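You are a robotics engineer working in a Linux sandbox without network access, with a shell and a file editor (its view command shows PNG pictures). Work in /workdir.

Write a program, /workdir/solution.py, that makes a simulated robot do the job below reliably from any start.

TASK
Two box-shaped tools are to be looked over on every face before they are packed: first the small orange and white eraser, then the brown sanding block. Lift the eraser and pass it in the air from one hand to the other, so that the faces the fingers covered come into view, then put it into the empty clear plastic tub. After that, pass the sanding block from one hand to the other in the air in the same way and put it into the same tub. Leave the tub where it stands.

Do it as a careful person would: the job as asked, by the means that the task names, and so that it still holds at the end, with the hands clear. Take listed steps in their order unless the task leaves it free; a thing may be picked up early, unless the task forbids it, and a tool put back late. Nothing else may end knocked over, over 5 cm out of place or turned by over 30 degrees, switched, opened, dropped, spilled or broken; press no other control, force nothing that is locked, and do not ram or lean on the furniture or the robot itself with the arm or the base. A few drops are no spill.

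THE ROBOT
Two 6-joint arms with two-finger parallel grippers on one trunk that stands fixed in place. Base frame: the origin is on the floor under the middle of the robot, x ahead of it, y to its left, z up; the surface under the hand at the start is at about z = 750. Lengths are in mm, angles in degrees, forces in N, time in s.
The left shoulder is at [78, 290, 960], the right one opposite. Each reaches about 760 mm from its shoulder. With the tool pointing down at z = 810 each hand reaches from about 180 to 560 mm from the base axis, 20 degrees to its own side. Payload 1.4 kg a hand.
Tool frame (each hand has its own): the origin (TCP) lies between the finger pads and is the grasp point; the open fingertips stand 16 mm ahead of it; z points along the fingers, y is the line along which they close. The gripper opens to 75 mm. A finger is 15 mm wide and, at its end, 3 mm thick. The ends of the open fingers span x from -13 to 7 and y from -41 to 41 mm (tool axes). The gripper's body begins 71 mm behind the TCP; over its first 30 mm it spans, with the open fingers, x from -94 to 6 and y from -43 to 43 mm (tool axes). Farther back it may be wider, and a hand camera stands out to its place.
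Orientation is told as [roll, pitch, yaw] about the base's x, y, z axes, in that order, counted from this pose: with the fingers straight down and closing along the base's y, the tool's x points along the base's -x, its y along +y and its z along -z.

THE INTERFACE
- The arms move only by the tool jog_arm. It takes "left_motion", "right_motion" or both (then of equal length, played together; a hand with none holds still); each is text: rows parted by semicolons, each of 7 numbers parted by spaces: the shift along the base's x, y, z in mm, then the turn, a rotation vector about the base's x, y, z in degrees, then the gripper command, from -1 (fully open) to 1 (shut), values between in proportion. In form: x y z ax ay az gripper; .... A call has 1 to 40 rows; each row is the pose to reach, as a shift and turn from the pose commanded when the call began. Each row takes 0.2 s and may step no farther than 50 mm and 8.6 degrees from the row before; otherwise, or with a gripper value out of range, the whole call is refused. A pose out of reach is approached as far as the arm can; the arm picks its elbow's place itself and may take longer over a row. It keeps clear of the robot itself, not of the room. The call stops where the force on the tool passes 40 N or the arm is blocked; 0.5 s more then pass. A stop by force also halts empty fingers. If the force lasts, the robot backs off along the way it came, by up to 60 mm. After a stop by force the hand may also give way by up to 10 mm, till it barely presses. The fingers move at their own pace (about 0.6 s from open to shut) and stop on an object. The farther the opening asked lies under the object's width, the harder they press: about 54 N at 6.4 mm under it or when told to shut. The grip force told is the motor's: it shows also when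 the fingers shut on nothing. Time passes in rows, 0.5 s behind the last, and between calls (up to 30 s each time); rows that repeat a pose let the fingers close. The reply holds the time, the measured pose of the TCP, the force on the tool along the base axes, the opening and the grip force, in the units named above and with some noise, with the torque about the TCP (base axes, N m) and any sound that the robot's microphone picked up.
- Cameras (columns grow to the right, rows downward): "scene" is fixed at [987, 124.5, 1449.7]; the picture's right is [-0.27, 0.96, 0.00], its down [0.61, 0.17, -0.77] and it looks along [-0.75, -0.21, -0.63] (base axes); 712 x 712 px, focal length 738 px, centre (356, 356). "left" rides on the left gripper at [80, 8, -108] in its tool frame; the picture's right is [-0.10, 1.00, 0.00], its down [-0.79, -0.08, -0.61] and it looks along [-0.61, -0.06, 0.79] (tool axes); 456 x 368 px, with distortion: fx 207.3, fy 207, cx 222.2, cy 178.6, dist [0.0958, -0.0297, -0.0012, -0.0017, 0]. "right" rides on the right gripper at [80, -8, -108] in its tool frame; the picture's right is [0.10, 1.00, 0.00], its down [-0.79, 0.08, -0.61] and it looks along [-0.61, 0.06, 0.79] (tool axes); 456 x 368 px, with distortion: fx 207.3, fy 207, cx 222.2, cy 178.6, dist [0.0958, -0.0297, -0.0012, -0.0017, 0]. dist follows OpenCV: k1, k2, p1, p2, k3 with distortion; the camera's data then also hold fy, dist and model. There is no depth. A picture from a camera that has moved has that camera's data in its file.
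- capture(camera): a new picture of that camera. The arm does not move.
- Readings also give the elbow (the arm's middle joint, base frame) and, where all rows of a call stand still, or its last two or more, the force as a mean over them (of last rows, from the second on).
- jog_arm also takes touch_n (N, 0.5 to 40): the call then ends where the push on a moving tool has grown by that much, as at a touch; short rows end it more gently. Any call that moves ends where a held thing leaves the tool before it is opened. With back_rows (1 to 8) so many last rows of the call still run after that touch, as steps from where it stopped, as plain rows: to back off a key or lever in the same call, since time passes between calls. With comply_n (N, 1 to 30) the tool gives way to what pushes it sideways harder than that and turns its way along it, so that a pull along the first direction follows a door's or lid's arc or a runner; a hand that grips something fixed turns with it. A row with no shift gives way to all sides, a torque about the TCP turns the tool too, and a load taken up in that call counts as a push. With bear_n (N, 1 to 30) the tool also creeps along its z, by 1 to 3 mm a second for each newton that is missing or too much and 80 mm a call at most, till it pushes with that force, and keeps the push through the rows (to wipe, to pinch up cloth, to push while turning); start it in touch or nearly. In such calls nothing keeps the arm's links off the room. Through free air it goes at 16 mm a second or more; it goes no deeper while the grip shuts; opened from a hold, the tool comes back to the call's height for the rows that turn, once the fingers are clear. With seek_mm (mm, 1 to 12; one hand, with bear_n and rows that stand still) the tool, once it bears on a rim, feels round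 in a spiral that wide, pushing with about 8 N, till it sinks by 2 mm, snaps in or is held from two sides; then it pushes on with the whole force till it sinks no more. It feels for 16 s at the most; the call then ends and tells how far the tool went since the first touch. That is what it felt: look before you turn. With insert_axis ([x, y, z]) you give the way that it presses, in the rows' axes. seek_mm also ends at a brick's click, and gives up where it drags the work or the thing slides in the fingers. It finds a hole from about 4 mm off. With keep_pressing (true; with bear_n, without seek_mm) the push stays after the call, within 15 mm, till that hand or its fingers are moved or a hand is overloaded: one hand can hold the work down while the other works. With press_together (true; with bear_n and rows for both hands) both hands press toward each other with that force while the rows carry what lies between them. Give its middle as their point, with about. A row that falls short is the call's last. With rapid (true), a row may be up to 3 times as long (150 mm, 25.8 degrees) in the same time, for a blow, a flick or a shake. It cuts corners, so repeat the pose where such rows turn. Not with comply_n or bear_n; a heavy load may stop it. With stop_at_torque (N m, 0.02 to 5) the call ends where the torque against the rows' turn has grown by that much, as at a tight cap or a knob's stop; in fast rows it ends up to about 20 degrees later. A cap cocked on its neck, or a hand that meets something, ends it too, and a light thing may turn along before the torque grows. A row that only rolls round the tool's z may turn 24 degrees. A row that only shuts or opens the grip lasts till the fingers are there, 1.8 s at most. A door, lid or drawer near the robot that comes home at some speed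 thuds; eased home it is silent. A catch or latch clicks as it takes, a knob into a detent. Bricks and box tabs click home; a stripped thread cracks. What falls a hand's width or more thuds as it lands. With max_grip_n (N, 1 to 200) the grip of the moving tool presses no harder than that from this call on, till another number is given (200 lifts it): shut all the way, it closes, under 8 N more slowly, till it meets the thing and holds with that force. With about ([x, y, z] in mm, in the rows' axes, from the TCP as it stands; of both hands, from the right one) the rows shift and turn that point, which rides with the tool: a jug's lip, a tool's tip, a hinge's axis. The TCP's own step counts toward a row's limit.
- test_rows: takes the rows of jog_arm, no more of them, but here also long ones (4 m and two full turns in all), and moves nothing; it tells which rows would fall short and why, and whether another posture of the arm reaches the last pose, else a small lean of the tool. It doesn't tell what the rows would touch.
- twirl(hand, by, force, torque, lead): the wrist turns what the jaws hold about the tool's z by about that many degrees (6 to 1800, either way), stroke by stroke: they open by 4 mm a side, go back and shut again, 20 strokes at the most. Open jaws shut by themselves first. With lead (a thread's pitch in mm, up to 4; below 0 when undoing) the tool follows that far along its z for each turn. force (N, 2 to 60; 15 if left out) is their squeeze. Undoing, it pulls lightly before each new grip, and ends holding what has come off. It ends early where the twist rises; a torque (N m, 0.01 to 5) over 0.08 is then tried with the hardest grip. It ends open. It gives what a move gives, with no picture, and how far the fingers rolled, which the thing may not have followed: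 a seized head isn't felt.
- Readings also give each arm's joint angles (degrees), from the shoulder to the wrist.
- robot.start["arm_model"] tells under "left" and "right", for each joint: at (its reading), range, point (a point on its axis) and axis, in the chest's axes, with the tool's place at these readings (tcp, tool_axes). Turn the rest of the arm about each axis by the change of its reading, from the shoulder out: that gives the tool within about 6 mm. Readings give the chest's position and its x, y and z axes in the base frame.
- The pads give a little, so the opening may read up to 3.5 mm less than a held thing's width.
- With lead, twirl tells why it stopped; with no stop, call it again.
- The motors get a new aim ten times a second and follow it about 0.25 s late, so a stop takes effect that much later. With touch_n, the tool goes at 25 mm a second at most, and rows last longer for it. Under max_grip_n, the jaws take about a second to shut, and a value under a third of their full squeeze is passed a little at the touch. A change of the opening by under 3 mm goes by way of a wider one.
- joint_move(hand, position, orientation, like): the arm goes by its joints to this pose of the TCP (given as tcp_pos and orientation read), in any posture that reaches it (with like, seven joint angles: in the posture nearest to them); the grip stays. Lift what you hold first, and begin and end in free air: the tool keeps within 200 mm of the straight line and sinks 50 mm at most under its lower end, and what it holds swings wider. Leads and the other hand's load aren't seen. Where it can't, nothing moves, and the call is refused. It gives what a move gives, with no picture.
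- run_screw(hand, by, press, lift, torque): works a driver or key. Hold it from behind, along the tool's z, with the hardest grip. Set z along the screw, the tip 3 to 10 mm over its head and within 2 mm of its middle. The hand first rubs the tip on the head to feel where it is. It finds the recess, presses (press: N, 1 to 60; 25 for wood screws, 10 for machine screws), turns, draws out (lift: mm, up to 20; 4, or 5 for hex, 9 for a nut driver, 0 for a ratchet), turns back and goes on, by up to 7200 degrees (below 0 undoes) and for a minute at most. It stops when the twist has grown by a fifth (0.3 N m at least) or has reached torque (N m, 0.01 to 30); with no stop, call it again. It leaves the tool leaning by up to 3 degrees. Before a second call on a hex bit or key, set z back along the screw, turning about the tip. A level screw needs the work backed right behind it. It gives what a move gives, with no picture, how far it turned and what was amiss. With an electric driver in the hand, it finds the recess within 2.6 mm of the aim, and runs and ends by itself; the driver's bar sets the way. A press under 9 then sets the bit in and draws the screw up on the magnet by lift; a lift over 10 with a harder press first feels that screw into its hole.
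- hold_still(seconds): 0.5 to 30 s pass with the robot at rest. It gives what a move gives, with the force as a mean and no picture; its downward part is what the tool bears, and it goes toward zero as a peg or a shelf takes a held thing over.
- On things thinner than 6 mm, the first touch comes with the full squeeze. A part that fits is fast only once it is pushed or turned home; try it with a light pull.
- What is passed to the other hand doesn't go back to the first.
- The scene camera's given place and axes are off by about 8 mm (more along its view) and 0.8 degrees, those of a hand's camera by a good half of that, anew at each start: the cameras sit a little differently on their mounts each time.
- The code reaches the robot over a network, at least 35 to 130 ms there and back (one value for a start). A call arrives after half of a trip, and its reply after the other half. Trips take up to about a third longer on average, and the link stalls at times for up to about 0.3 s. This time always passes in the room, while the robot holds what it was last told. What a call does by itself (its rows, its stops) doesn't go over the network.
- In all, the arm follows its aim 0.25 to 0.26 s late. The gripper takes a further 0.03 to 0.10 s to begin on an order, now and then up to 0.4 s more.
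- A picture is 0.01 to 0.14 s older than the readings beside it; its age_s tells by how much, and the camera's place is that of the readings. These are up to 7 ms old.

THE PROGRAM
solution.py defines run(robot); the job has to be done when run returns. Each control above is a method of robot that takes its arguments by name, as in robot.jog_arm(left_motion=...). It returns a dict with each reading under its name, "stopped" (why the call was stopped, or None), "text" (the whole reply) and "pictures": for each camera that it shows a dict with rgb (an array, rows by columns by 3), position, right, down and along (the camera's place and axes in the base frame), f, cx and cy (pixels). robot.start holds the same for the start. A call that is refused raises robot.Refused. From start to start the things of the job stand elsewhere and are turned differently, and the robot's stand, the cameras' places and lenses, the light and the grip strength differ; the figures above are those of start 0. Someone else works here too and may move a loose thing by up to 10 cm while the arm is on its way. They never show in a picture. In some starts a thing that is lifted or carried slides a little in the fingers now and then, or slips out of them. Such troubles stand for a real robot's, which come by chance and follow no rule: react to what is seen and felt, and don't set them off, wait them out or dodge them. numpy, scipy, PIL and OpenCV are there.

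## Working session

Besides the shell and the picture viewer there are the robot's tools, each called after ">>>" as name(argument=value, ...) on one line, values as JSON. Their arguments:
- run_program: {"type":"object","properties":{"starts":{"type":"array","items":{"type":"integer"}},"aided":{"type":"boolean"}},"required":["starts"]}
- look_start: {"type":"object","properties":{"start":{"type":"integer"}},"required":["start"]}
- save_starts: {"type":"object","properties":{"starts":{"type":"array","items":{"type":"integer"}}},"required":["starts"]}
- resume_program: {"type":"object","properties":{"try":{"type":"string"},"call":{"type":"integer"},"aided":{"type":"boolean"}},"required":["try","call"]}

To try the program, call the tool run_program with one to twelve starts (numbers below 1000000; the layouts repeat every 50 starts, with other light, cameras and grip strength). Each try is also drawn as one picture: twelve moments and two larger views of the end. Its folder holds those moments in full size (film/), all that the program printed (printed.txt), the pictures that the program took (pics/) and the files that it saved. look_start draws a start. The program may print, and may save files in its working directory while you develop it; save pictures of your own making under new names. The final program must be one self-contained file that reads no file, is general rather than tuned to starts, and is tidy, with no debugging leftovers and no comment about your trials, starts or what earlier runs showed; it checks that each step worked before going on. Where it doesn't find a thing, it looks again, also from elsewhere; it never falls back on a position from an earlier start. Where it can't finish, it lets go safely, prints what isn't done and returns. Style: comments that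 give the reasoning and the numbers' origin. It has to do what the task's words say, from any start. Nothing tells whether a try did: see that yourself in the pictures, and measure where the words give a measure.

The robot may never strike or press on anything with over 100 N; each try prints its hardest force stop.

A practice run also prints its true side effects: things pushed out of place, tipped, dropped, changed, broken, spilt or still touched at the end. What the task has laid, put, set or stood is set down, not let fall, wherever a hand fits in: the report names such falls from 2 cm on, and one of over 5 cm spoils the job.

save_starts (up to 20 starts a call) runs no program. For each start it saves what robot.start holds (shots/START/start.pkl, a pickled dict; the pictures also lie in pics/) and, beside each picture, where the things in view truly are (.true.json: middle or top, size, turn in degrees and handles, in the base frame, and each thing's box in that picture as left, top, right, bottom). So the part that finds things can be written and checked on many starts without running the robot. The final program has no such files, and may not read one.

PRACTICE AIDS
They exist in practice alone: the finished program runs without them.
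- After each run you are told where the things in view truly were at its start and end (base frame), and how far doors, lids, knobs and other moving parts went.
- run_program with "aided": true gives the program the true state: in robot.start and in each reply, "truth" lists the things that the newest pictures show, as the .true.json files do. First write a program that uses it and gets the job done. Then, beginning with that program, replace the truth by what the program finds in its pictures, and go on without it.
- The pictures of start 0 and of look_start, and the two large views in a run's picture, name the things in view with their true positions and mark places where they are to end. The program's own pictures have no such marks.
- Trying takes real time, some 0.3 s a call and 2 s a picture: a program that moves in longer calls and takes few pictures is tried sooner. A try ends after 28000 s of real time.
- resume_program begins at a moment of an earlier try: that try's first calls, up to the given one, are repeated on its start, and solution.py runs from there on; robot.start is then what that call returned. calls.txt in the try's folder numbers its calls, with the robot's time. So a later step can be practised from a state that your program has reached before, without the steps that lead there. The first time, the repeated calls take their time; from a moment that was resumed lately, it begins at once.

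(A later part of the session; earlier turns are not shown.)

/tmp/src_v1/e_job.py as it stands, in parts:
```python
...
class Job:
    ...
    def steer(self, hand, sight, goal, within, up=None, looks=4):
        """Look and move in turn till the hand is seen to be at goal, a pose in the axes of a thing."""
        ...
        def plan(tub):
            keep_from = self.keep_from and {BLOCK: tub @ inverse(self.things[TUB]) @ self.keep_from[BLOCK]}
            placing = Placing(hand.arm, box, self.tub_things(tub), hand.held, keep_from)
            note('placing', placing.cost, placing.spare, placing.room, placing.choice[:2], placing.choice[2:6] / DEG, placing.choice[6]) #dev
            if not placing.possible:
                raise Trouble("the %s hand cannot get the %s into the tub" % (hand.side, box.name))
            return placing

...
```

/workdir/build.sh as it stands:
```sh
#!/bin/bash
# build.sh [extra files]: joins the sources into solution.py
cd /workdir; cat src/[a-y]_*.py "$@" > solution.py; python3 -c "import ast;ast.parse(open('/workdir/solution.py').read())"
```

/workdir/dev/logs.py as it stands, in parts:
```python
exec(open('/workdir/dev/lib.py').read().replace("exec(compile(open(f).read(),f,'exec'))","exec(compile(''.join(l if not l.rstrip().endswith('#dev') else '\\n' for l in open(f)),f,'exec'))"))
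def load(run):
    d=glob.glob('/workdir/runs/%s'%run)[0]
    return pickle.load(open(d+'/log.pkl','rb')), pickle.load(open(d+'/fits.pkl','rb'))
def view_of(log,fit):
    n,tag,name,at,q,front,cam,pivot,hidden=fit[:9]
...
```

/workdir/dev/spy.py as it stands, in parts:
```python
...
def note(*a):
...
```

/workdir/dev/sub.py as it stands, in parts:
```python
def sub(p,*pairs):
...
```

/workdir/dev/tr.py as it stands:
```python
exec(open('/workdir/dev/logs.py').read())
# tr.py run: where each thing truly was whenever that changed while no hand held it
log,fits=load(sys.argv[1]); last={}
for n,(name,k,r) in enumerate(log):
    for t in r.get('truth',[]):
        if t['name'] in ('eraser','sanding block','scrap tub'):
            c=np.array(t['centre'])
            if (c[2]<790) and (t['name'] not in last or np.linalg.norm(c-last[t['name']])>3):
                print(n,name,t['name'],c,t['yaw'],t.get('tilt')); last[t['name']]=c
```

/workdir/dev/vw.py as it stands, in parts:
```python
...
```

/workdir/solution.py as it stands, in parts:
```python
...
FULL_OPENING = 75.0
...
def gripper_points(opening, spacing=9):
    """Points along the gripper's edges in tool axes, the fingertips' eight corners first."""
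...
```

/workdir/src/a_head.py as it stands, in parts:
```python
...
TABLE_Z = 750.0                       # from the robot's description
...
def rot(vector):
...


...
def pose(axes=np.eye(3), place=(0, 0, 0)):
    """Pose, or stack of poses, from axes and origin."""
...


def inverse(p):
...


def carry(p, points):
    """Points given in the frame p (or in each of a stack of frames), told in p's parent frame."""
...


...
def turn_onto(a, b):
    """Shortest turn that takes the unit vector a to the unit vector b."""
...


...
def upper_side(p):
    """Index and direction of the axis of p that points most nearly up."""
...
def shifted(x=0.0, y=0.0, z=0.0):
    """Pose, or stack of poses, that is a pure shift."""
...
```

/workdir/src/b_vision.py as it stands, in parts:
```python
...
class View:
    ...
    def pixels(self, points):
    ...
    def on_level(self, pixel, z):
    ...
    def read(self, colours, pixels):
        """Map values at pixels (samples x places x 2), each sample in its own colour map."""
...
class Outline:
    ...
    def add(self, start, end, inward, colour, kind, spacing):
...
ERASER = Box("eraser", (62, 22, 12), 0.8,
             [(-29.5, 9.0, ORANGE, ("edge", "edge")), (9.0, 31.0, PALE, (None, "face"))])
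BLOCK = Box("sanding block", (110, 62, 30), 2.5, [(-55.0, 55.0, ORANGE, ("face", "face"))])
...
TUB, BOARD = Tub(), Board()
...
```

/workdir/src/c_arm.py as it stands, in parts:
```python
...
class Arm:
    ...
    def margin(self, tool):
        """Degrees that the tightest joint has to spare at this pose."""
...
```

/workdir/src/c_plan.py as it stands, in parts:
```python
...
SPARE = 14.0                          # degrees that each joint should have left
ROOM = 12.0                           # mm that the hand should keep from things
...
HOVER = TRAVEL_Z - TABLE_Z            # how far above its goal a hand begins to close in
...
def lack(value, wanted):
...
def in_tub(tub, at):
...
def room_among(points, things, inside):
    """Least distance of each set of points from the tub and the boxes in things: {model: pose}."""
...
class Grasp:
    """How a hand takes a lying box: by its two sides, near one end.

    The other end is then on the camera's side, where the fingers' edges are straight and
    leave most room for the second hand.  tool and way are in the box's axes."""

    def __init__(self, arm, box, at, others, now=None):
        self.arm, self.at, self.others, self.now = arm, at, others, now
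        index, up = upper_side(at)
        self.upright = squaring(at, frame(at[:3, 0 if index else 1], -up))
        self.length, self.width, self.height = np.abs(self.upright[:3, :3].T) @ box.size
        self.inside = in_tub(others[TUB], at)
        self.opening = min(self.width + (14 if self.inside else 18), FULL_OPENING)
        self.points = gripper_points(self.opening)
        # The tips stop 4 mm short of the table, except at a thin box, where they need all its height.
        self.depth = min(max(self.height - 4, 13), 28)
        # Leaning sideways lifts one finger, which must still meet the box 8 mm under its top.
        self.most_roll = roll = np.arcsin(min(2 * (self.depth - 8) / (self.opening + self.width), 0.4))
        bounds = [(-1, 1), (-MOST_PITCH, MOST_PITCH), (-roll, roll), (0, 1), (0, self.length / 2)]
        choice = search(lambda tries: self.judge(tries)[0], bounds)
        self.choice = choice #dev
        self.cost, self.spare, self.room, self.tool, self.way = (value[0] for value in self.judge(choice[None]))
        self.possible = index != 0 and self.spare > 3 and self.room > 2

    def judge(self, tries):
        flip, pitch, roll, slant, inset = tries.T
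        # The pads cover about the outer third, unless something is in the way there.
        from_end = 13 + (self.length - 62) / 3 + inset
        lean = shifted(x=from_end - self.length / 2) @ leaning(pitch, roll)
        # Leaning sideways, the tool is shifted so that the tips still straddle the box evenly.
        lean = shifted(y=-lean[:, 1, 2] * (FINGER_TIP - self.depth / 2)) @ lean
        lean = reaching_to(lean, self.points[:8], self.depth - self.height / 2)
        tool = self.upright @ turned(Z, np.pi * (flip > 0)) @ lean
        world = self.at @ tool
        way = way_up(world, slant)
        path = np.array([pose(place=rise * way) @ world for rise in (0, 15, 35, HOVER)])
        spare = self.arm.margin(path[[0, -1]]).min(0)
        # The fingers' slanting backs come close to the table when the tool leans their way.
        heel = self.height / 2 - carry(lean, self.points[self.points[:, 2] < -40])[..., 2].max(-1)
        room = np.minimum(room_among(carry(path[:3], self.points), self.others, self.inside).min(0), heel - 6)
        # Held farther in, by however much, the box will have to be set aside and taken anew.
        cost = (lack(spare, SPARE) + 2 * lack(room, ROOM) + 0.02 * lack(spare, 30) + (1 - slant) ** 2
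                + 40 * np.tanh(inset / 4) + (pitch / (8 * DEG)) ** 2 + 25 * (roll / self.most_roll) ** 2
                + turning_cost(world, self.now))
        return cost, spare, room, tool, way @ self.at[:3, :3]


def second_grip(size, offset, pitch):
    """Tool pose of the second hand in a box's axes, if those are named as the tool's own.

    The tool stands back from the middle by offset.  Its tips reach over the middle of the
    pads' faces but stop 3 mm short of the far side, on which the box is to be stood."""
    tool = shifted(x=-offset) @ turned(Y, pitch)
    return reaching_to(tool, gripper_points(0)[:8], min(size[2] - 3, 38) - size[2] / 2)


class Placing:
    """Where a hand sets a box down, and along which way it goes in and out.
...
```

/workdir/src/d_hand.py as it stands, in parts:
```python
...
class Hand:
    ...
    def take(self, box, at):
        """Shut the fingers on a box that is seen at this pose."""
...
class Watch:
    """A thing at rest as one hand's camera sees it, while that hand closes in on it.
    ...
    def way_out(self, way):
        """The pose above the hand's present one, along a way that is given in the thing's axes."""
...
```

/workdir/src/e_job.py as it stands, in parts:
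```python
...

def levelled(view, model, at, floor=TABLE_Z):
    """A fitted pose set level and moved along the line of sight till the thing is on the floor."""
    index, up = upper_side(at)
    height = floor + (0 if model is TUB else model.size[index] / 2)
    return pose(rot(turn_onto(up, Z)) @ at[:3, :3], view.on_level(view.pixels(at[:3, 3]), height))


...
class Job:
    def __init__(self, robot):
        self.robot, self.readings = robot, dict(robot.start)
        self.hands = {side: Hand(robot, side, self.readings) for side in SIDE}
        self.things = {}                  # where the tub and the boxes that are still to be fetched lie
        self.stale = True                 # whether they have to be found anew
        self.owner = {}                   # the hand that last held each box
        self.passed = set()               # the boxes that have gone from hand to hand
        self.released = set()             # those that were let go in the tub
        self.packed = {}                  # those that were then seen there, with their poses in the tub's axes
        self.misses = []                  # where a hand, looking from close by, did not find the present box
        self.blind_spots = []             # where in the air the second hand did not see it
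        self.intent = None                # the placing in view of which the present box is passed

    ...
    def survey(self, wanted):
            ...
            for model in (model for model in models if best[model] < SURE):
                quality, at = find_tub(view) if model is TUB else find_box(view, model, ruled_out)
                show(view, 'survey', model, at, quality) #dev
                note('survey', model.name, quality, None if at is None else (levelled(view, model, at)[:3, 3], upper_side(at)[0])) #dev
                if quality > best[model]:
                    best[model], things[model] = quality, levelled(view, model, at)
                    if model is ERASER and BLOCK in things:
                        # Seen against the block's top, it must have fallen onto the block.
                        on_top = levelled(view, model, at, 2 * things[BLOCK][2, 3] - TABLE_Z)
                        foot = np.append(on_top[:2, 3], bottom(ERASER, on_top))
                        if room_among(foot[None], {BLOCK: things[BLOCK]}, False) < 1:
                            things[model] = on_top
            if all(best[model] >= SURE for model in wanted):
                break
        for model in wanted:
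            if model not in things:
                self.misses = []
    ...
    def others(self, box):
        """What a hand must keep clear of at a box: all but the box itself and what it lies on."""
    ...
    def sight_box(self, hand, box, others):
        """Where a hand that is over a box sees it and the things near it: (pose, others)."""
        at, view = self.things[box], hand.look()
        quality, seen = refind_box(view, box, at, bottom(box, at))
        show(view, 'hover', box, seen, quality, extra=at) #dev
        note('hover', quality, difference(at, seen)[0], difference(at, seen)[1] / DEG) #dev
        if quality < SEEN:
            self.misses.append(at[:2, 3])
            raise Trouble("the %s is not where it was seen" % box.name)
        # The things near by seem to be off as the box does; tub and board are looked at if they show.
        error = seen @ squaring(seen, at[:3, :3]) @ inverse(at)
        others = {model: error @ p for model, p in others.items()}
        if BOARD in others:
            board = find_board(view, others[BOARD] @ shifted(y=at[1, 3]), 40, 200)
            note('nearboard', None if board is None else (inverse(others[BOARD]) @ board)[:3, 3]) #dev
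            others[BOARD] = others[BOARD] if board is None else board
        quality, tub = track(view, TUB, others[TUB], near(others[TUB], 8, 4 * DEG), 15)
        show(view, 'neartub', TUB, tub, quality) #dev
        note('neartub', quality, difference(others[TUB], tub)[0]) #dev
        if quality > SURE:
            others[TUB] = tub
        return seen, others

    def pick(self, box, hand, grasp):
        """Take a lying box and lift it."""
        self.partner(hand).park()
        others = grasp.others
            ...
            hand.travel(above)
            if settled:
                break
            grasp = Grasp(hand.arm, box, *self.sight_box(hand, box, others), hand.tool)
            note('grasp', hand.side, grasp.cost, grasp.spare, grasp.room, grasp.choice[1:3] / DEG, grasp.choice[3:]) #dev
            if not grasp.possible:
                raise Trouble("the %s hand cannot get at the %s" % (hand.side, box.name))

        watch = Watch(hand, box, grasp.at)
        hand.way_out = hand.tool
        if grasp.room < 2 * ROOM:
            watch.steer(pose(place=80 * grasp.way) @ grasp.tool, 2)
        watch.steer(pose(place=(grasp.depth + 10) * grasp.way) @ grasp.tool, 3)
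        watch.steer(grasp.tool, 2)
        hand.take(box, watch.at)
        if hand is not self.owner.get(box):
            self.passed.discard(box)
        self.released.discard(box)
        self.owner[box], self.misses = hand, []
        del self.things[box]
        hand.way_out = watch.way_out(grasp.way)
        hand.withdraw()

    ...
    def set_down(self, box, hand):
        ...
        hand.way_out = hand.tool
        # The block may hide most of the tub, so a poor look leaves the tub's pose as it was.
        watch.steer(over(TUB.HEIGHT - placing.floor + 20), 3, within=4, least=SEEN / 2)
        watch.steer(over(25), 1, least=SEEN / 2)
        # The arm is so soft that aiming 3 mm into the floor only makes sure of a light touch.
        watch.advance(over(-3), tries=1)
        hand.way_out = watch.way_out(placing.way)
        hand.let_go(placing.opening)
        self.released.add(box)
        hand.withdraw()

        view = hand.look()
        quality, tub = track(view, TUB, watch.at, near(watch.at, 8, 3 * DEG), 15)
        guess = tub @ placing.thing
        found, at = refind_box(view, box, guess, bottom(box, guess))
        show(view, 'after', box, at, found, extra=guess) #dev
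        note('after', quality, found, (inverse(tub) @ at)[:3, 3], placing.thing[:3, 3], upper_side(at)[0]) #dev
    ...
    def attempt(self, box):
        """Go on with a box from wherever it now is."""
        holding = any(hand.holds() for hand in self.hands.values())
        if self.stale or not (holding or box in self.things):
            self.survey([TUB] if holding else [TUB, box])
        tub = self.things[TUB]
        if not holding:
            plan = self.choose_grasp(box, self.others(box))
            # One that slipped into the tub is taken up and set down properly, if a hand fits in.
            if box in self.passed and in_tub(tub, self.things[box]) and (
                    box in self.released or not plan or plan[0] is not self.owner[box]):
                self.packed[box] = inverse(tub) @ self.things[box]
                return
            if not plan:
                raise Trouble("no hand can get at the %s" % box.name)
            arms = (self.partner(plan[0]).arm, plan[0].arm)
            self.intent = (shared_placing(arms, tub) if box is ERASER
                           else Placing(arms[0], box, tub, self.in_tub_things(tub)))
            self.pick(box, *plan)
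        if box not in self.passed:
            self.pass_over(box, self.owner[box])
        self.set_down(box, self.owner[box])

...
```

View /workdir/dev/a.jpg

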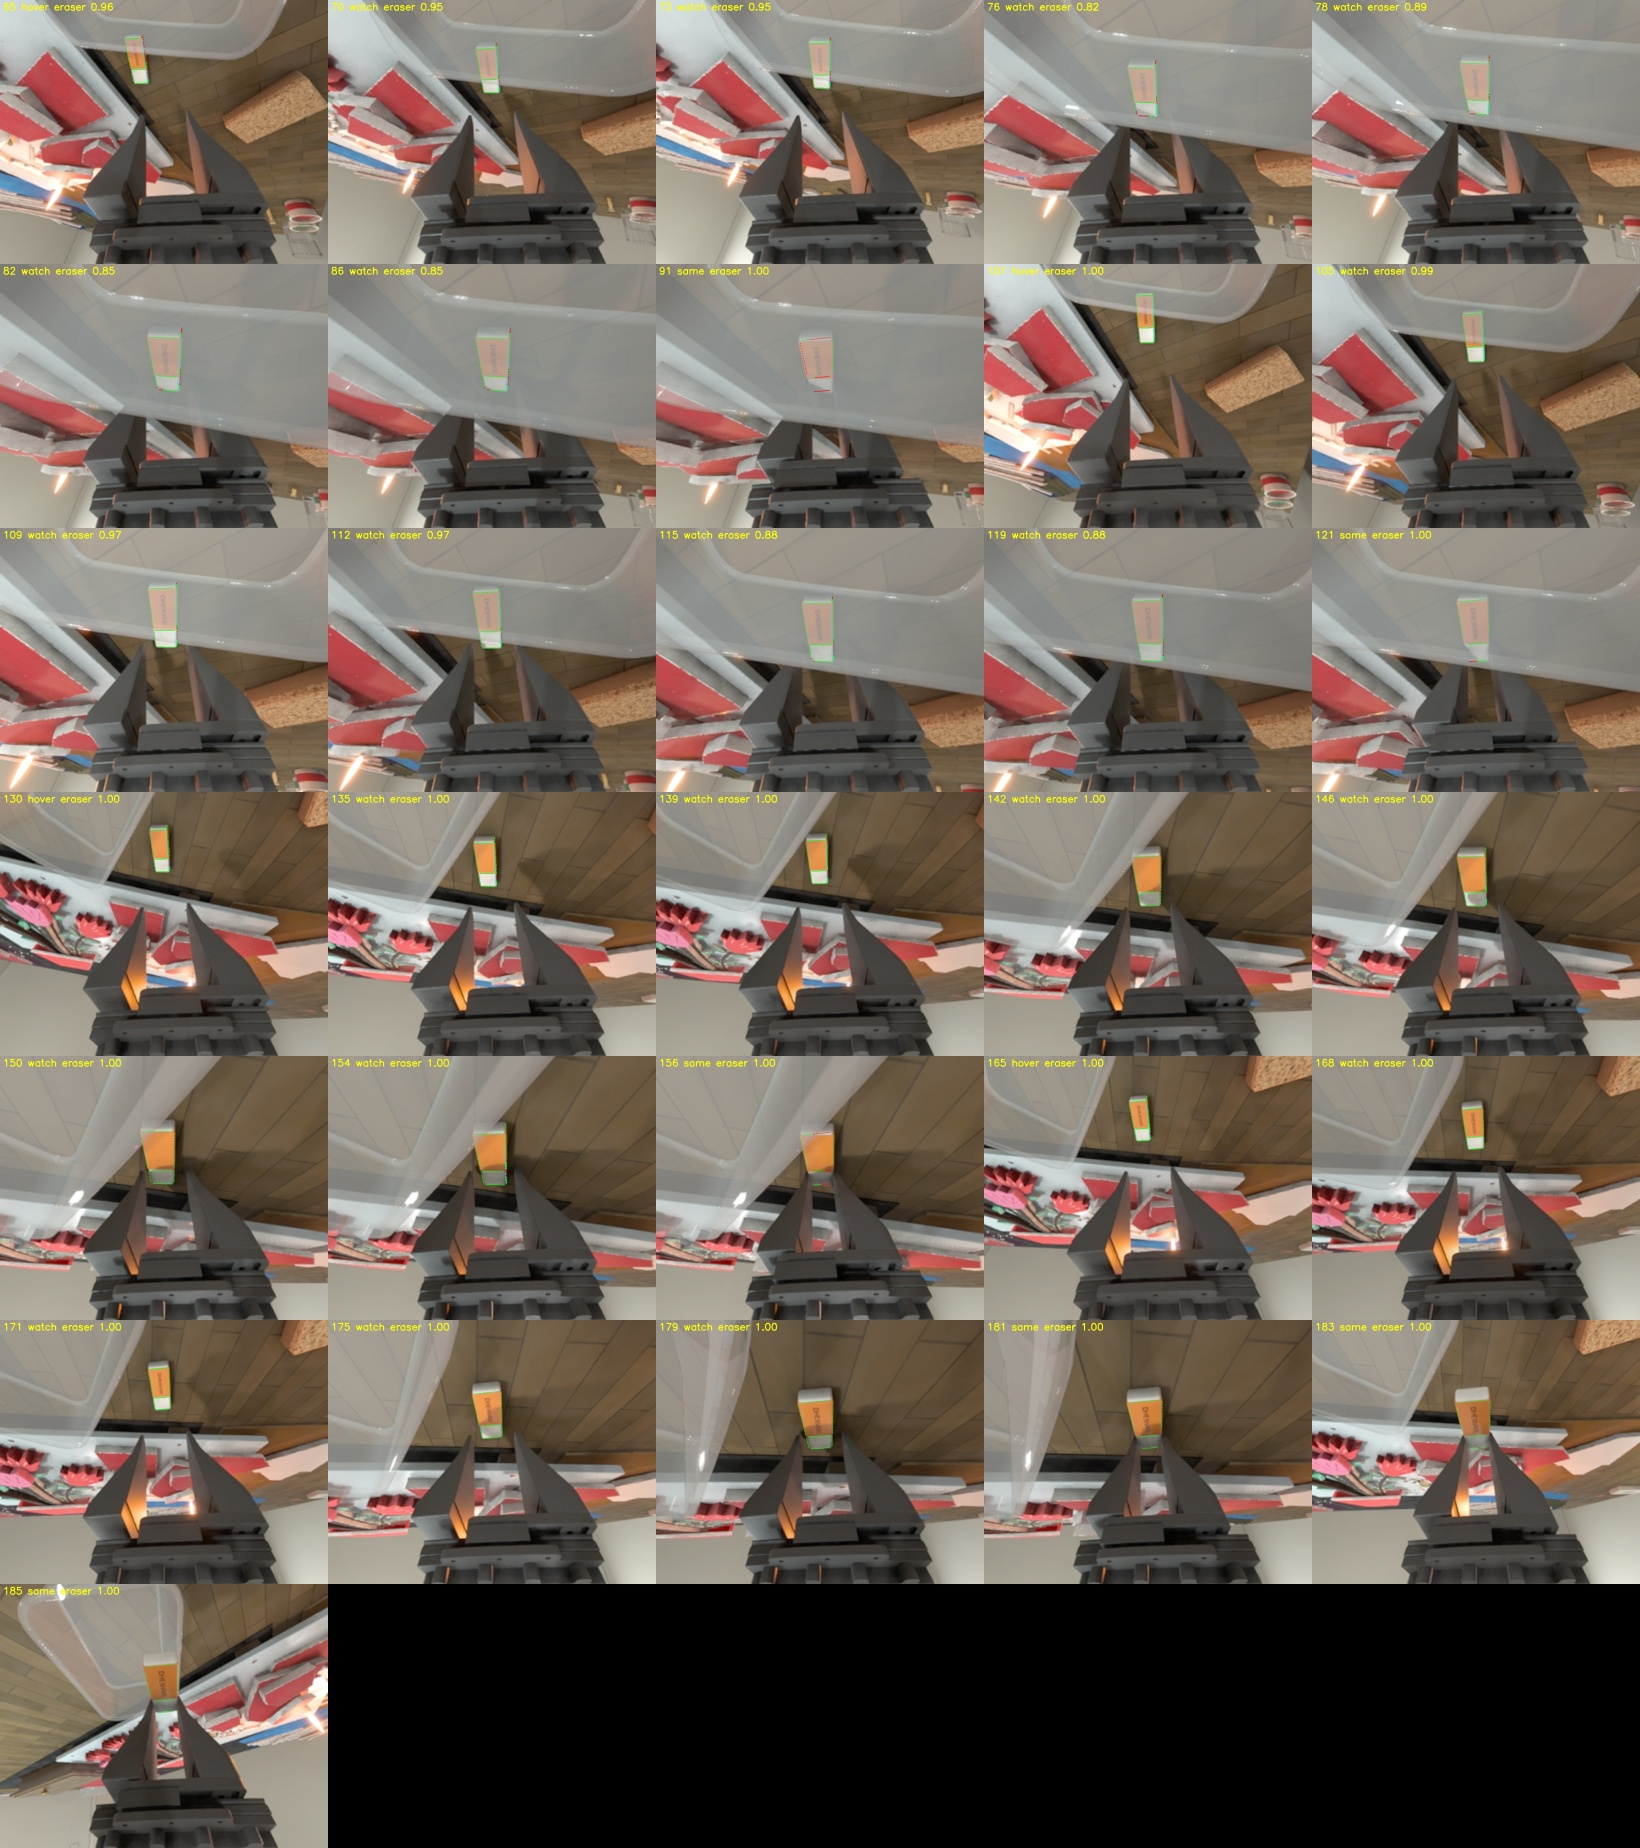

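```bash
cd /workdir; cp -r src dev/src_before_022; cat dev/sub.py; cat > dev/ed.py <<'EOF'
exec(open('/workdir/dev/sub.py').read())
sub('c_plan.py',
 ('''    leave most room for the second hand.  tool and way are in the box's axes."""

    def __init__(self, arm, box, at, others, now=None):
        self.arm, self.at, self.others, self.now = arm, at, others, now
''','''    leave most room for the second hand.  tool and way are in the box's axes."""

    def __init__(self, arm, box, at, others, now=None):
        self.arm, self.box, self.at, self.others, self.now = arm, box, at, others, now
'''),
 ('''        return cost, spare, room, tool, way @ self.at[:3, :3]
''','''        return cost, spare, room, tool, way @ self.at[:3, :3]

    def way_with_load(self):
        """The way out: the way in, unless the box would catch on something, such as the tub's overhanging rim."""
        asides = np.array(list(itertools.product(*2 * [np.arange(-2, 3) / 4], [0])))
        ways, tool = self.at[:3, :3] @ self.way + asides, self.at @ self.tool
        rises = np.array([pose(place=rise * ways) for rise in (20, 40, 60, HOVER)])
        points = np.vstack([carry(self.at, self.box.points), carry(tool, self.points)])
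        room = room_among(carry(rises[:3], points), self.others, self.inside).min(0)
        cost = lack(room, ROOM) + lack(self.arm.margin(rises[3] @ tool), SPARE / 2) + 100 * (asides ** 2).sum(1)
        note('lift', asides[np.argmin(cost)], room[np.argmin(cost)], room[12]) #dev
        return ways[np.argmin(cost)] @ self.at[:3, :3]
'''))
sub('e_job.py',
 ('''def levelled(view, model, at, floor=TABLE_Z):
    """A fitted pose set level and moved along the line of sight till the thing is on the floor."""
    index, up = upper_side(at)
    height = floor + (0 if model is TUB else model.size[index] / 2)
    return pose(rot(turn_onto(up, Z)) @ at[:3, :3], view.on_level(view.pixels(at[:3, 3]), height))
''','''def levelled(view, model, at, floor=shifted(z=TABLE_Z)):
    """A fitted pose set level with the floor and moved along the line of sight till the thing is on it."""
    at, eye = inverse(floor) @ at, (inverse(floor) @ view.camera)[:3, 3]
    index, up = upper_side(at)
    height, sight = 0 if model is TUB else model.size[index] / 2, at[:3, 3] - eye
    return floor @ pose(rot(turn_onto(up, Z)) @ at[:3, :3], eye + sight * (height - eye[2]) / sight[2])
'''),
 ('levelled(view, model, at, 2 * things[BLOCK][2, 3] - TABLE_Z)','levelled(view, model, at, shifted(z=2 * things[BLOCK][2, 3] - TABLE_Z))'),
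 ('''            others[TUB] = tub
        return seen, others
''','''            others[TUB] = tub
            # The tub, being large, tells the distance better than the eraser in it does.
            if box is ERASER and in_tub(tub, seen):
                seen = levelled(view, box, seen, tub @ shifted(z=TUB.FLOOR))
        return seen, others
'''),
 ('''        watch = Watch(hand, box, grasp.at)
        hand.way_out = hand.tool
        if grasp.room < 2 * ROOM:
            watch.steer(pose(place=80 * grasp.way) @ grasp.tool, 2)
        watch.steer(pose(place=(grasp.depth + 10) * grasp.way) @ grasp.tool, 3)
        watch.steer(grasp.tool, 2)
        hand.take(box, watch.at)
''','''        # A box in the tub shows only dimly through the wall, so there the hand is steered by the tub.
        watch = Watch(hand, TUB, grasp.others[TUB]) if grasp.inside else Watch(hand, box, grasp.at)
        lies = inverse(watch.at) @ grasp.at
        hand.way_out = hand.tool
        if grasp.room < 2 * ROOM:
            watch.steer(lies @ pose(place=80 * grasp.way) @ grasp.tool, 2)
        watch.steer(lies @ pose(place=(grasp.depth + 10) * grasp.way) @ grasp.tool, 3)
        watch.steer(lies @ grasp.tool, 2)
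        hand.take(box, watch.at @ lies)
'''),
 ('''        self.released.discard(box)
''','''        self.to_stay.discard(box)
'''),
 ('watch.way_out(grasp.way)','watch.way_out(lies[:3, :3] @ grasp.way_with_load())'),
 ('''        self.released = set()             # those that were let go in the tub
''','''        self.to_stay = set()              # those of them that are in the tub and are not to be taken up again
'''),
 ('self.released.add(box)','self.to_stay.add(box)'),
 ('''            # One that slipped into the tub is taken up and set down properly, if a hand fits in.
            if box in self.passed and in_tub(tub, self.things[box]) and (
                    box in self.released or not plan or plan[0] is not self.owner[box]):
                self.packed[box] = inverse(tub) @ self.things[box]
                return
''','''            if box in self.passed and in_tub(tub, self.things[box]):
                if box in self.to_stay or not plan or plan[0] is not self.owner[box]:
                    self.packed[box] = inverse(tub) @ self.things[box]
                    return
                # It slipped into the tub; as a hand fits in, one try is made to set it down properly.
                self.to_stay.add(box)
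'''))
EOF
python dev/ed.py && grep -n "released" src/*; ./build.sh dev/drop.py dev/spy.py; grep -v '    go\|  steer\|travel off\|board\|survey tub\|neartub' runs/021_start72/notes.txt | cut -c1-170 | tail -12;  grep -v '    go\|  steer\|travel off\|board\|survey tub\|neartub' runs/021_start77/notes.txt | cut -c1-170 | tail -4; python dev/tr.py 021_start72 | tail -4; python dev/tr.py 021_start77 | tail -4; python dev/tr.py 021_start64 | tail -4
```

```text
def sub(p,*pairs):
    s=open('/workdir/src/'+p).read()
    for a,b in pairs:
        assert s.count(a)==1,(p,a,s.count(a))
        s=s.replace(a,b)
    open('/workdir/src/'+p,'w').write(s)
def between(p,a,b,new):
    s=open('/workdir/src/'+p).read()
    assert s.count(a)==1,(p,a,s.count(a))
    i=s.index(a); j=s.index(b,i)
    open('/workdir/src/'+p,'w').write(s[:i]+new+s[j:])
[518] survey sanding block 0.91 (array([422.4, -20.7, 765. ]), 2)
[518] grasps [('left', np.float64(733.9), 9, -6), ('right', np.float64(661.6), 49, -5)]
[518] TROUBLE no hand can get at the sanding block
[520] survey sanding block 0.92 (array([422.5, -20.7, 765. ]), 2)
[520] grasps [('left', np.float64(730.3), 9, -6), ('right', np.float64(660.2), 52, -5)]
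[520] TROUBLE no hand can get at the sanding block
[522] survey sanding block 0.91 (array([422.4, -20.6, 765. ]), 2)
[522] grasps [('left', np.float64(735.5), 9, -6), ('right', np.float64(660.7), 48, -5)]
[522] TROUBLE no hand can get at the sanding block
[524] survey sanding block 0.91 (array([422.4, -20.6, 765. ]), 2)
[524] grasps [('left', np.float64(735.1), 9, -6), ('right', np.float64(660.7), 50, -5)]
[524] TROUBLE no hand can get at the sanding block
[491] survey sanding block 0.58 (array([381.4,  -2.8, 765. ]), 2)
[493] survey sanding block 0.65 (array([387.9,  -1.2, 781. ]), 1)
[494] grasps [('left', np.float64(17580.8), -76, -56), ('right', np.float64(10946.8), -28, -56)]
[494] TROUBLE no hand can get at the sanding block
409 jog_arm eraser [ 518. -230.  757.] -155.0 4
463 jog_arm eraser [428. -70. 766.] 20.0 100
483 jog_arm eraser [427. -77. 765.] 13.0 90
483 jog_arm sanding block [422. -28. 769.] -158.0 0
0 start eraser [ 507. -201.  756.] 92.0 0
0 start scrap tub [383. -32. 785.] -102.0 0
0 start sanding block [456. 287. 765.] 159.0 0
46 jog_arm eraser [413.  17. 760.] -19.0 180
87 jog_arm eraser [571.  66. 756.] 120.0 0
112 jog_arm eraser [568.  65. 756.] 119.0 0
128 jog_arm eraser [433. -14. 771.] 53.0 22
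129 jog_arm eraser [434. -13. 760.] 53.0 0
```

```bash
cd /workdir; cat > dev/ed.py <<'EOF'
exec(open('/workdir/dev/sub.py').read())
sub('c_plan.py',
 ('''        self.opening = min(self.width + (14 if self.inside else 18), FULL_OPENING)
        self.points = gripper_points(self.opening)
        # The tips stop 4 mm short of the table, except at a thin box, where they need all its height.
        self.depth = min(max(self.height - 4, 13), 28)
''','''        # Between the tub's walls there is only room for a narrow and shallow grasp.
        leeway, most_depth = (12, 18) if self.inside else (18, 28)
        self.opening = min(self.width + leeway, FULL_OPENING)
        self.points = gripper_points(self.opening)
        # The tips stop 4 mm short of the table, except at a thin box, where they need all its height.
        self.depth = min(max(self.height - 4, 13), most_depth)
'''),
 ('''        self.possible = index != 0 and self.spare > 3 and self.room > 2
''','''        # The tub is light, so a finger that brushes its wall only shifts it a little.
        self.possible = index != 0 and self.spare > 3 and self.room > (-4 if self.inside else 2)
'''))
EOF
python dev/ed.py; ./build.sh dev/drop.py dev/spy.py; python -c "import ast;ast.parse(open('solution.py').read())"
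```

```text
(no output)
```

>>> run_program(starts=[66,71,72,76,82,84,77,63], aided=true)

```text
start 66: the program ran to its end; ended at 918 s after 262 calls; force stops 0; side effects: none; picture: runs/022_start66/film.png
truly, at the start (base frame, mm): eraser middle [393.0, -196.0, 756.0], turned -152.0 degrees; scrap tub middle [397.0, 38.0, 785.0], turned 71.0 degrees; sanding block middle [410.0, 342.0, 765.0], turned 167.0 degrees; foam offcut middle [678.0, 183.0, 789.0], turned 3.0 degrees; foam offcut middle [679.0, 301.0, 819.0], turned 96.0 degrees
truly, at the end (base frame, mm): eraser middle [443.0, -219.0, 756.0], turned 81.0 degrees; scrap tub middle [397.0, 38.0, 785.0], turned 71.0 degrees; sanding block middle [410.0, 342.0, 765.0], turned 167.0 degrees; wooden box lid middle [700.0, -476.0, 819.0], turned to -0.0 degrees (shut 0.0, open 100.0); foam offcut middle [679.0, 301.0, 819.0], turned 96.0 degrees; foam offcut middle [692.0, 367.0, 786.0], turned 65.0 degrees; foam sheet offcut middle [674.0, 532.0, 766.0], turned 102.0 degrees; wooden box middle [700.0, -476.0, 781.0], turned 85.0 degrees
truly, parts that move: wooden box lid turns from 0 (shut) to 100 (open) degrees: -0 at the start, -0 to -0 on the way, -0 at the end
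The left hand does not see the eraser.
The left hand does not see the eraser.
The left hand does not see the eraser.
The left hand does not see the eraser.
The left hand does not see the eraser.
The left hand does not see the eraser.
The left hand does not see the eraser.
The left hand does not see the eraser.
The left hand does not see the eraser.
The left hand does not see the eraser.
The left hand does not see the eraser.
The left hand does not see the eraser.
The left hand does not see the eraser.
The left hand does not see the eraser.
The left hand does not see the eraser.
The left hand does not see the eraser.
The left hand does not see the eraser.
The left hand does not see the eraser.
The left hand does not see the eraser.
The left hand does not see the eraser.
Not done: the eraser is not passed and not in the tub.
Not done: the sanding block is not passed and not in the tub.

start 71: the program ran to its end; ended at 312 s after 184 calls; force stops 0; side effects: none; picture: runs/022_start71/film.png
truly, at the start (base frame, mm): eraser middle [552.0, -356.0, 756.0], turned 137.0 degrees; scrap tub middle [513.0, 29.0, 785.0], turned -32.0 degrees; sanding block middle [446.0, 247.0, 765.0], turned -159.0 degrees
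truly, at the end (base frame, mm): eraser middle [498.0, 68.0, 760.0], turned 150.0 degrees; scrap tub middle [511.0, 28.0, 785.0], turned -31.0 degrees; sanding block middle [517.0, 33.0, 778.0], turned 144.0 degrees
truly, parts that move: wooden box lid turns from 0 (shut) to 100 (open) degrees: -0 at the start, -0 to -0 on the way, -0 at the end
FORCED taker at pass eraser
Forced slip.
FORCED taker at pass sanding block
Forced slip.
Done: the eraser was passed from hand to hand and is in the tub.
Done: the sanding block was passed from hand to hand and is in the tub.

start 72: the program ran to its end; ended at 664 s after 371 calls; force stops 0; side effects: none; picture: runs/022_start72/film.png
truly, at the start (base frame, mm): eraser middle [561.0, -278.0, 756.0], turned 90.0 degrees; scrap tub middle [423.0, -45.0, 785.0], turned 19.0 degrees; sanding block middle [461.0, 200.0, 765.0], turned 169.0 degrees
truly, at the end (base frame, mm): eraser middle [383.0, -52.0, 765.0], turned 28.0 degrees; scrap tub middle [408.0, -15.0, 785.0], turned 19.0 degrees; sanding block middle [410.0, -3.0, 785.0], turned 7.0 degrees; pot of red poster paint middle [400.0, 710.0, 771.0], turned 90.0 degrees; pot of green poster paint middle [400.0, 800.0, 771.0], turned 90.0 degrees; unpainted foam flower head middle [570.0, 711.0, 759.0], turned 104.0 degrees
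truly, parts that move: wooden box lid turns from 0 (shut) to 100 (open) degrees: -0 at the start, -0 to -0 on the way, -0 at the end
FORCED giver over tub eraser
Forced slip.
FORCED giver over tub sanding block
Forced slip.
No hand can get at the sanding block.
No hand can get at the sanding block.
The tub is not where the left hand last saw it.
The tub is not where the left hand last saw it.
The sanding block is not where it was seen.
The tub is not where the left hand last saw it.
The sanding block could not be passed as it was held.
Done: the eraser was passed from hand to hand and is in the tub.
Done: the sanding block was passed from hand to hand and is in the tub.

start 76: the program ran to its end; ended at 904 s after 452 calls; force stops 0; side effects: none; picture: runs/022_start76/film.png
truly, at the start (base frame, mm): eraser middle [503.0, -145.0, 756.0], turned 149.0 degrees; scrap tub middle [484.0, 2.0, 785.0], turned -81.0 degrees; sanding block middle [491.0, 241.0, 765.0], turned 161.0 degrees
truly, at the end (base frame, mm): eraser middle [545.0, -19.0, 765.0], turned -71.0 degrees; scrap tub middle [497.0, 3.0, 785.0], turned -77.0 degrees; sanding block middle [474.0, -226.0, 765.0], turned -3.0 degrees; pot of red poster paint middle [400.0, 760.0, 771.0], turned 90.0 degrees
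truly, parts that move: wooden box lid turns from 0 (shut) to 100 (open) degrees: -0 at the start, -0 to -0 on the way, -0 at the end
The eraser is not where the right hand last saw it.
The right hand did not get to where it was sent.
FORCED giver over tub sanding block
Forced slip.
The sanding block is not where it was seen.
The sanding block is not where it was seen.
The sanding block was not found.
The tub is not where the left hand last saw it.
The tub is not where the left hand last saw it.
The sanding block is not where it was seen.
The left hand did not get the sanding block.
The tub is not where the right hand last saw it.
The tub is not where the right hand last saw it.
The tub is not where the right hand last saw it.
The tub is not where the right hand last saw it.
The tub is not where the right hand last saw it.
The tub is not where the right hand last saw it.
The tub is not where the right hand last saw it.
The tub is not where the right hand last saw it.
The tub is not where the right hand last saw it.
The tub is not where the right hand last saw it.
The tub is not where the right hand last saw it.
The tub is not where the right hand last saw it.
Done: the eraser was passed from hand to hand and is in the tub.
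Not done: the sanding block is not in the tub.

start 82: the program ran to its end; ended at 347 s after 176 calls; force stops 0; side effects: none; picture: runs/022_start82/film.png
truly, at the start (base frame, mm): eraser middle [425.0, -194.0, 756.0], turned 125.0 degrees; scrap tub middle [509.0, -19.0, 785.0], turned -35.0 degrees; sanding block middle [460.0, 180.0, 765.0], turned 20.0 degrees
truly, at the end (base frame, mm): eraser middle [471.0, -27.0, 765.0], turned -32.0 degrees; scrap tub middle [508.0, -13.0, 785.0], turned -37.0 degrees; sanding block middle [518.0, -12.0, 785.0], turned 138.0 degrees; pot of red poster paint middle [400.0, 660.0, 771.0], turned 90.0 degrees; pot of green poster paint middle [400.0, 750.0, 771.0], turned 90.0 degrees; flat paint brush middle [475.0, 740.0, 755.0], turned 92.0 degrees; unpainted foam flower head middle [570.0, 661.0, 759.0], turned 104.0 degrees
truly, parts that move: wooden box lid turns from 0 (shut) to 100 (open) degrees: -0 at the start, -0 to -0 on the way, -0 at the end
The eraser is not where the right hand last saw it.
The left hand did not get to where it was sent.
The eraser has shifted in the left hand.
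FORCED taker over tub sanding block
Forced slip.
Done: the eraser was passed from hand to hand and is in the tub.
Done: the sanding block was passed from hand to hand and is in the tub.

start 84: the program ran to its end; ended at 914 s after 492 calls; force stops 0; side effects: none; picture: runs/022_start84/film.png
truly, at the start (base frame, mm): eraser middle [389.0, -241.0, 756.0], turned -96.0 degrees; scrap tub middle [394.0, -47.0, 785.0], turned 101.0 degrees; sanding block middle [515.0, 301.0, 765.0], turned 175.0 degrees
truly, at the end (base frame, mm): eraser middle [358.0, -19.0, 765.0], turned -83.0 degrees; scrap tub middle [392.0, -48.0, 785.0], turned 100.0 degrees; sanding block middle [381.0, -13.0, 802.0], turned 157.0 degrees
truly, parts that move: wooden box lid turns from 0 (shut) to 100 (open) degrees: -0 at the start, -0 to -0 on the way, -0 at the end
FORCED giver over tub eraser
Forced slip.
The sanding block has shifted in the left hand.
FORCED taker over tub sanding block
Forced slip.
The sanding block was not found.
The sanding block was not found.
The sanding block was not found.
The sanding block was not found.
The sanding block was not found.
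The sanding block was not found.
The sanding block was not found.
The sanding block was not found.
The sanding block was not found.
The sanding block was not found.
The sanding block was not found.
The sanding block was not found.
The sanding block was not found.
The sanding block was not found.
The sanding block was not found.
The sanding block was not found.
The sanding block was not found.
The sanding block was not found.
Done: the eraser was passed from hand to hand and is in the tub.
Not done: the sanding block is not in the tub.

start 77: the program ran to its end; ended at 1070 s after 532 calls; force stops 0; side effects: none; picture: runs/022_start77/film.png
truly, at the start (base frame, mm): eraser middle [507.0, -201.0, 756.0], turned 92.0 degrees; scrap tub middle [383.0, -32.0, 785.0], turned -102.0 degrees; sanding block middle [456.0, 287.0, 765.0], turned 159.0 degrees
truly, at the end (base frame, mm): eraser middle [349.0, -60.0, 760.0], turned -101.0 degrees; scrap tub middle [383.0, -31.0, 785.0], turned -103.0 degrees; sanding block middle [387.0, -10.0, 792.0], turned 167.0 degrees; wooden box lid middle [700.0, -476.0, 819.0], turned to -0.0 degrees (shut 0.0, open 100.0); foam offcut middle [679.0, 301.0, 819.0], turned 96.0 degrees; foam offcut middle [692.0, 367.0, 786.0], turned 65.0 degrees; foam sheet offcut middle [674.0, 532.0, 766.0], turned 102.0 degrees
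truly, parts that move: wooden box lid turns from 0 (shut) to 100 (open) degrees: -0 at the start, -0 to -0 on the way, -0 at the end
FORCED taker over tub eraser
Forced slip.
FORCED giver over tub sanding block
Forced slip.
The sanding block is not where it was seen.
No hand can get at the sanding block.
The sanding block is not where it was seen.
No hand can get at the sanding block.
No hand can get at the sanding block.
No hand can get at the sanding block.
No hand can get at the sanding block.
No hand can get at the sanding block.
The sanding block was not found.
No hand can get at the sanding block.
The sanding block is not where it was seen.
No hand can get at the sanding block.
The sanding block is not where it was seen.
No hand can get at the sanding block.
No hand can get at the sanding block.
No hand can get at the sanding block.
No hand can get at the sanding block.
No hand can get at the sanding block.
No hand can get at the sanding block.
Done: the eraser was passed from hand to hand and is in the tub.
Not done: the sanding block is not passed and not in the tub.

start 63: the program ran to its end; ended at 353 s after 189 calls; force stops 0; side effects: none; picture: runs/022_start63/film.png
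truly, at the start (base frame, mm): eraser middle [429.0, -230.0, 756.0], turned -19.0 degrees; scrap tub middle [465.0, 19.0, 785.0], turned -67.0 degrees; sanding block middle [493.0, 255.0, 765.0], turned -56.0 degrees
truly, at the end (base frame, mm): eraser middle [433.0, 35.0, 760.0], turned -67.0 degrees; scrap tub middle [465.0, 17.0, 785.0], turned -68.0 degrees; sanding block middle [454.0, -1.0, 779.0], turned 106.0 degrees
truly, parts that move: wooden box lid turns from 0 (shut) to 100 (open) degrees: -0 at the start, -0 to -0 on the way, -0 at the end
FORCED giver over tub eraser
Forced slip.
The right hand did not get the eraser.
The right hand was stopped: stopped in row 10 (right hand): the held thing left the tool; the commanded pose is now the measured one.
The eraser has shifted in the right hand.
FORCED taker over tub sanding block
Forced slip.
Done: the eraser was passed from hand to hand and is in the tub.
Done: the sanding block was passed from hand to hand and is in the tub.
```

```bash
cd /workdir; grep -v '    go\|  steer\|travel off\|board\|survey\|neartub' runs/022_start66/notes.txt | cut -c1-190 | head -42; python dev/vw.py 022_start66 10 62 4 .45 pass,same,load; python dev/tr.py 022_start66 | head
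```

```text
[0] left mount 0.76
[0] right mount 0.80
[3] grasps [('left', np.float64(3264.5), -42, 38), ('right', np.float64(0.1), 29, 51)]
[6] hover 1.00 [-9.  28.1 -3.3] [-0.6 -2.2 -3.6]
[6] grasp right 0.03 29.83 50.99 [-0.3 -0. ] [1. 0.]
[9] watch eraser 0.86 [-4.3 -2.8 -1.2] [ 0.9 -0.2 -0.6]
[13] watch eraser 0.85 [-1.5 -2.3  4.3] [ 0.3 -0.1  0.4]
[15] watch eraser 0.85 [ 1.6  0.4 -1.1] [-0.5  1.4 -0.5]
[19] watch eraser 0.85 [-1.5  2.   0.6] [ 3.  -6.1  0.7]
[22] watch eraser 1.00 [ 0.1 -0.5  0.4] [-2.7  5.9 -0.1]
[24] closed right 21.20 [17.6 -0.   9.4]
[25] lift [0. 0. 0.] 61.05 61.05
[27] load right 0.63 [19.3 -0.  22.1] [ 0.  -3.3  0. ] op 21.00
[27] passing 38.26 17.63 16.27 [ -7.4 -16.2  20.7   0.   -0.1   0.3] pitch 1.21 [10.2  0.   8.3]
[32] pass 120.00 0.58 [ 42.3 -27.3 -59.3] [  2.7  -5.6 -11.2]
[34] pass 160.00 0.58 [14.3 12.2  1.2] [ 1.   4.5 -2.3]
[34] TROUBLE the left hand does not see the eraser
[39] passing 47.91 18.47 16.27 [32.8 35.7 36.6  0.1 -0.2  0.4] pitch 1.21 [10.2  0.   8.3]
[43] pass 120.00 0.36 [ 59.1 -35.8  66.4] [5.2 3.5 1.1]
[45] pass 160.00 0.58 [ 17.6 -15.9  54.4] [-4.3 10.8  9.2]
[45] TROUBLE the left hand does not see the eraser
[50] passing 53.02 18.42 16.27 [-37.9  44.1  20.8   0.1  -0.1   0.5] pitch 1.21 [10.2  0.   8.3]
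[54] pass 120.00 0.13 [ 8.5 46.9 64.1] [-0.7  2.3 -2.6]
[56] pass 160.00 0.61 [ 71.  -52.3  47. ] [5.4 5.3 4.2]
[58] pass 75.00 -0.00 [ 1.9 -7.6  4. ] [  5.   -9.9 -14.1]
[60] pass 95.00 -0.22 [  7.4  17.1 -15.8] [  4.4 -12.6 -13.9]
[60] TROUBLE the left hand does not see the eraser
[65] passing 38.47 17.46 16.27 [-17.2 -31.1  16.    0.   -0.1   0.3] pitch 1.21 [10.2  0.   8.3]
[69] pass 120.00 0.40 [ 78.6 -16.7  40.7] [10.9  6.8 11.2]
[71] pass 160.00 0.44 [72.8  0.6 51.9] [11.1  1.6 12.4]
[71] TROUBLE the left hand does not see the eraser
[76] passing 43.79 18.00 16.27 [30.8 12.2 33.6  0.  -0.2  0.4] pitch 1.21 [10.2  0.   8.3]
[80] pass 120.00 0.54 [ 28.3 -37.7 -43.5] [ 2.8 -7.4  0.4]
[82] pass 160.00 0.36 [ 25.1 -27.  -27. ] [ 2.3 -3.6  1.2]
[82] TROUBLE the left hand does not see the eraser
[87] passing 48.59 18.44 16.27 [-31.6  35.5  21.3   0.1  -0.1   0.5] pitch 1.21 [10.2  0.   8.3]
[91] pass 120.00 0.20 [15.4 48.  49.7] [-6.6  5.5 -1.4]
[93] pass 160.00 0.56 [ 49.6 -26.6  66.5] [5.2 9.  7.8]
[93] TROUBLE the left hand does not see the eraser
[98] passing 38.68 17.36 16.27 [-16.2 -36.4  15.4   0.   -0.1   0.3] pitch 1.21 [10.2  0.   8.3]
[102] pass 120.00 0.43 [ 79.7 -13.8  44.8] [10.2  5.  12.9]
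[104] pass 160.00 0.35 [13.6 11.2  1.3] [  7.3 -23.8 -20.5]
0 start eraser [ 393. -196.  756.] -152.0 0
0 start scrap tub [397.  38. 785.] 71.0 0
0 start sanding block [410. 342. 765.] 167.0 0
259 jog_arm eraser [ 452. -221.  760.] 92.0 8
260 jog_arm eraser [ 450. -220.  756.] 90.0 0
261 jog_arm eraser [ 443. -219.  756.] 81.0 0
```

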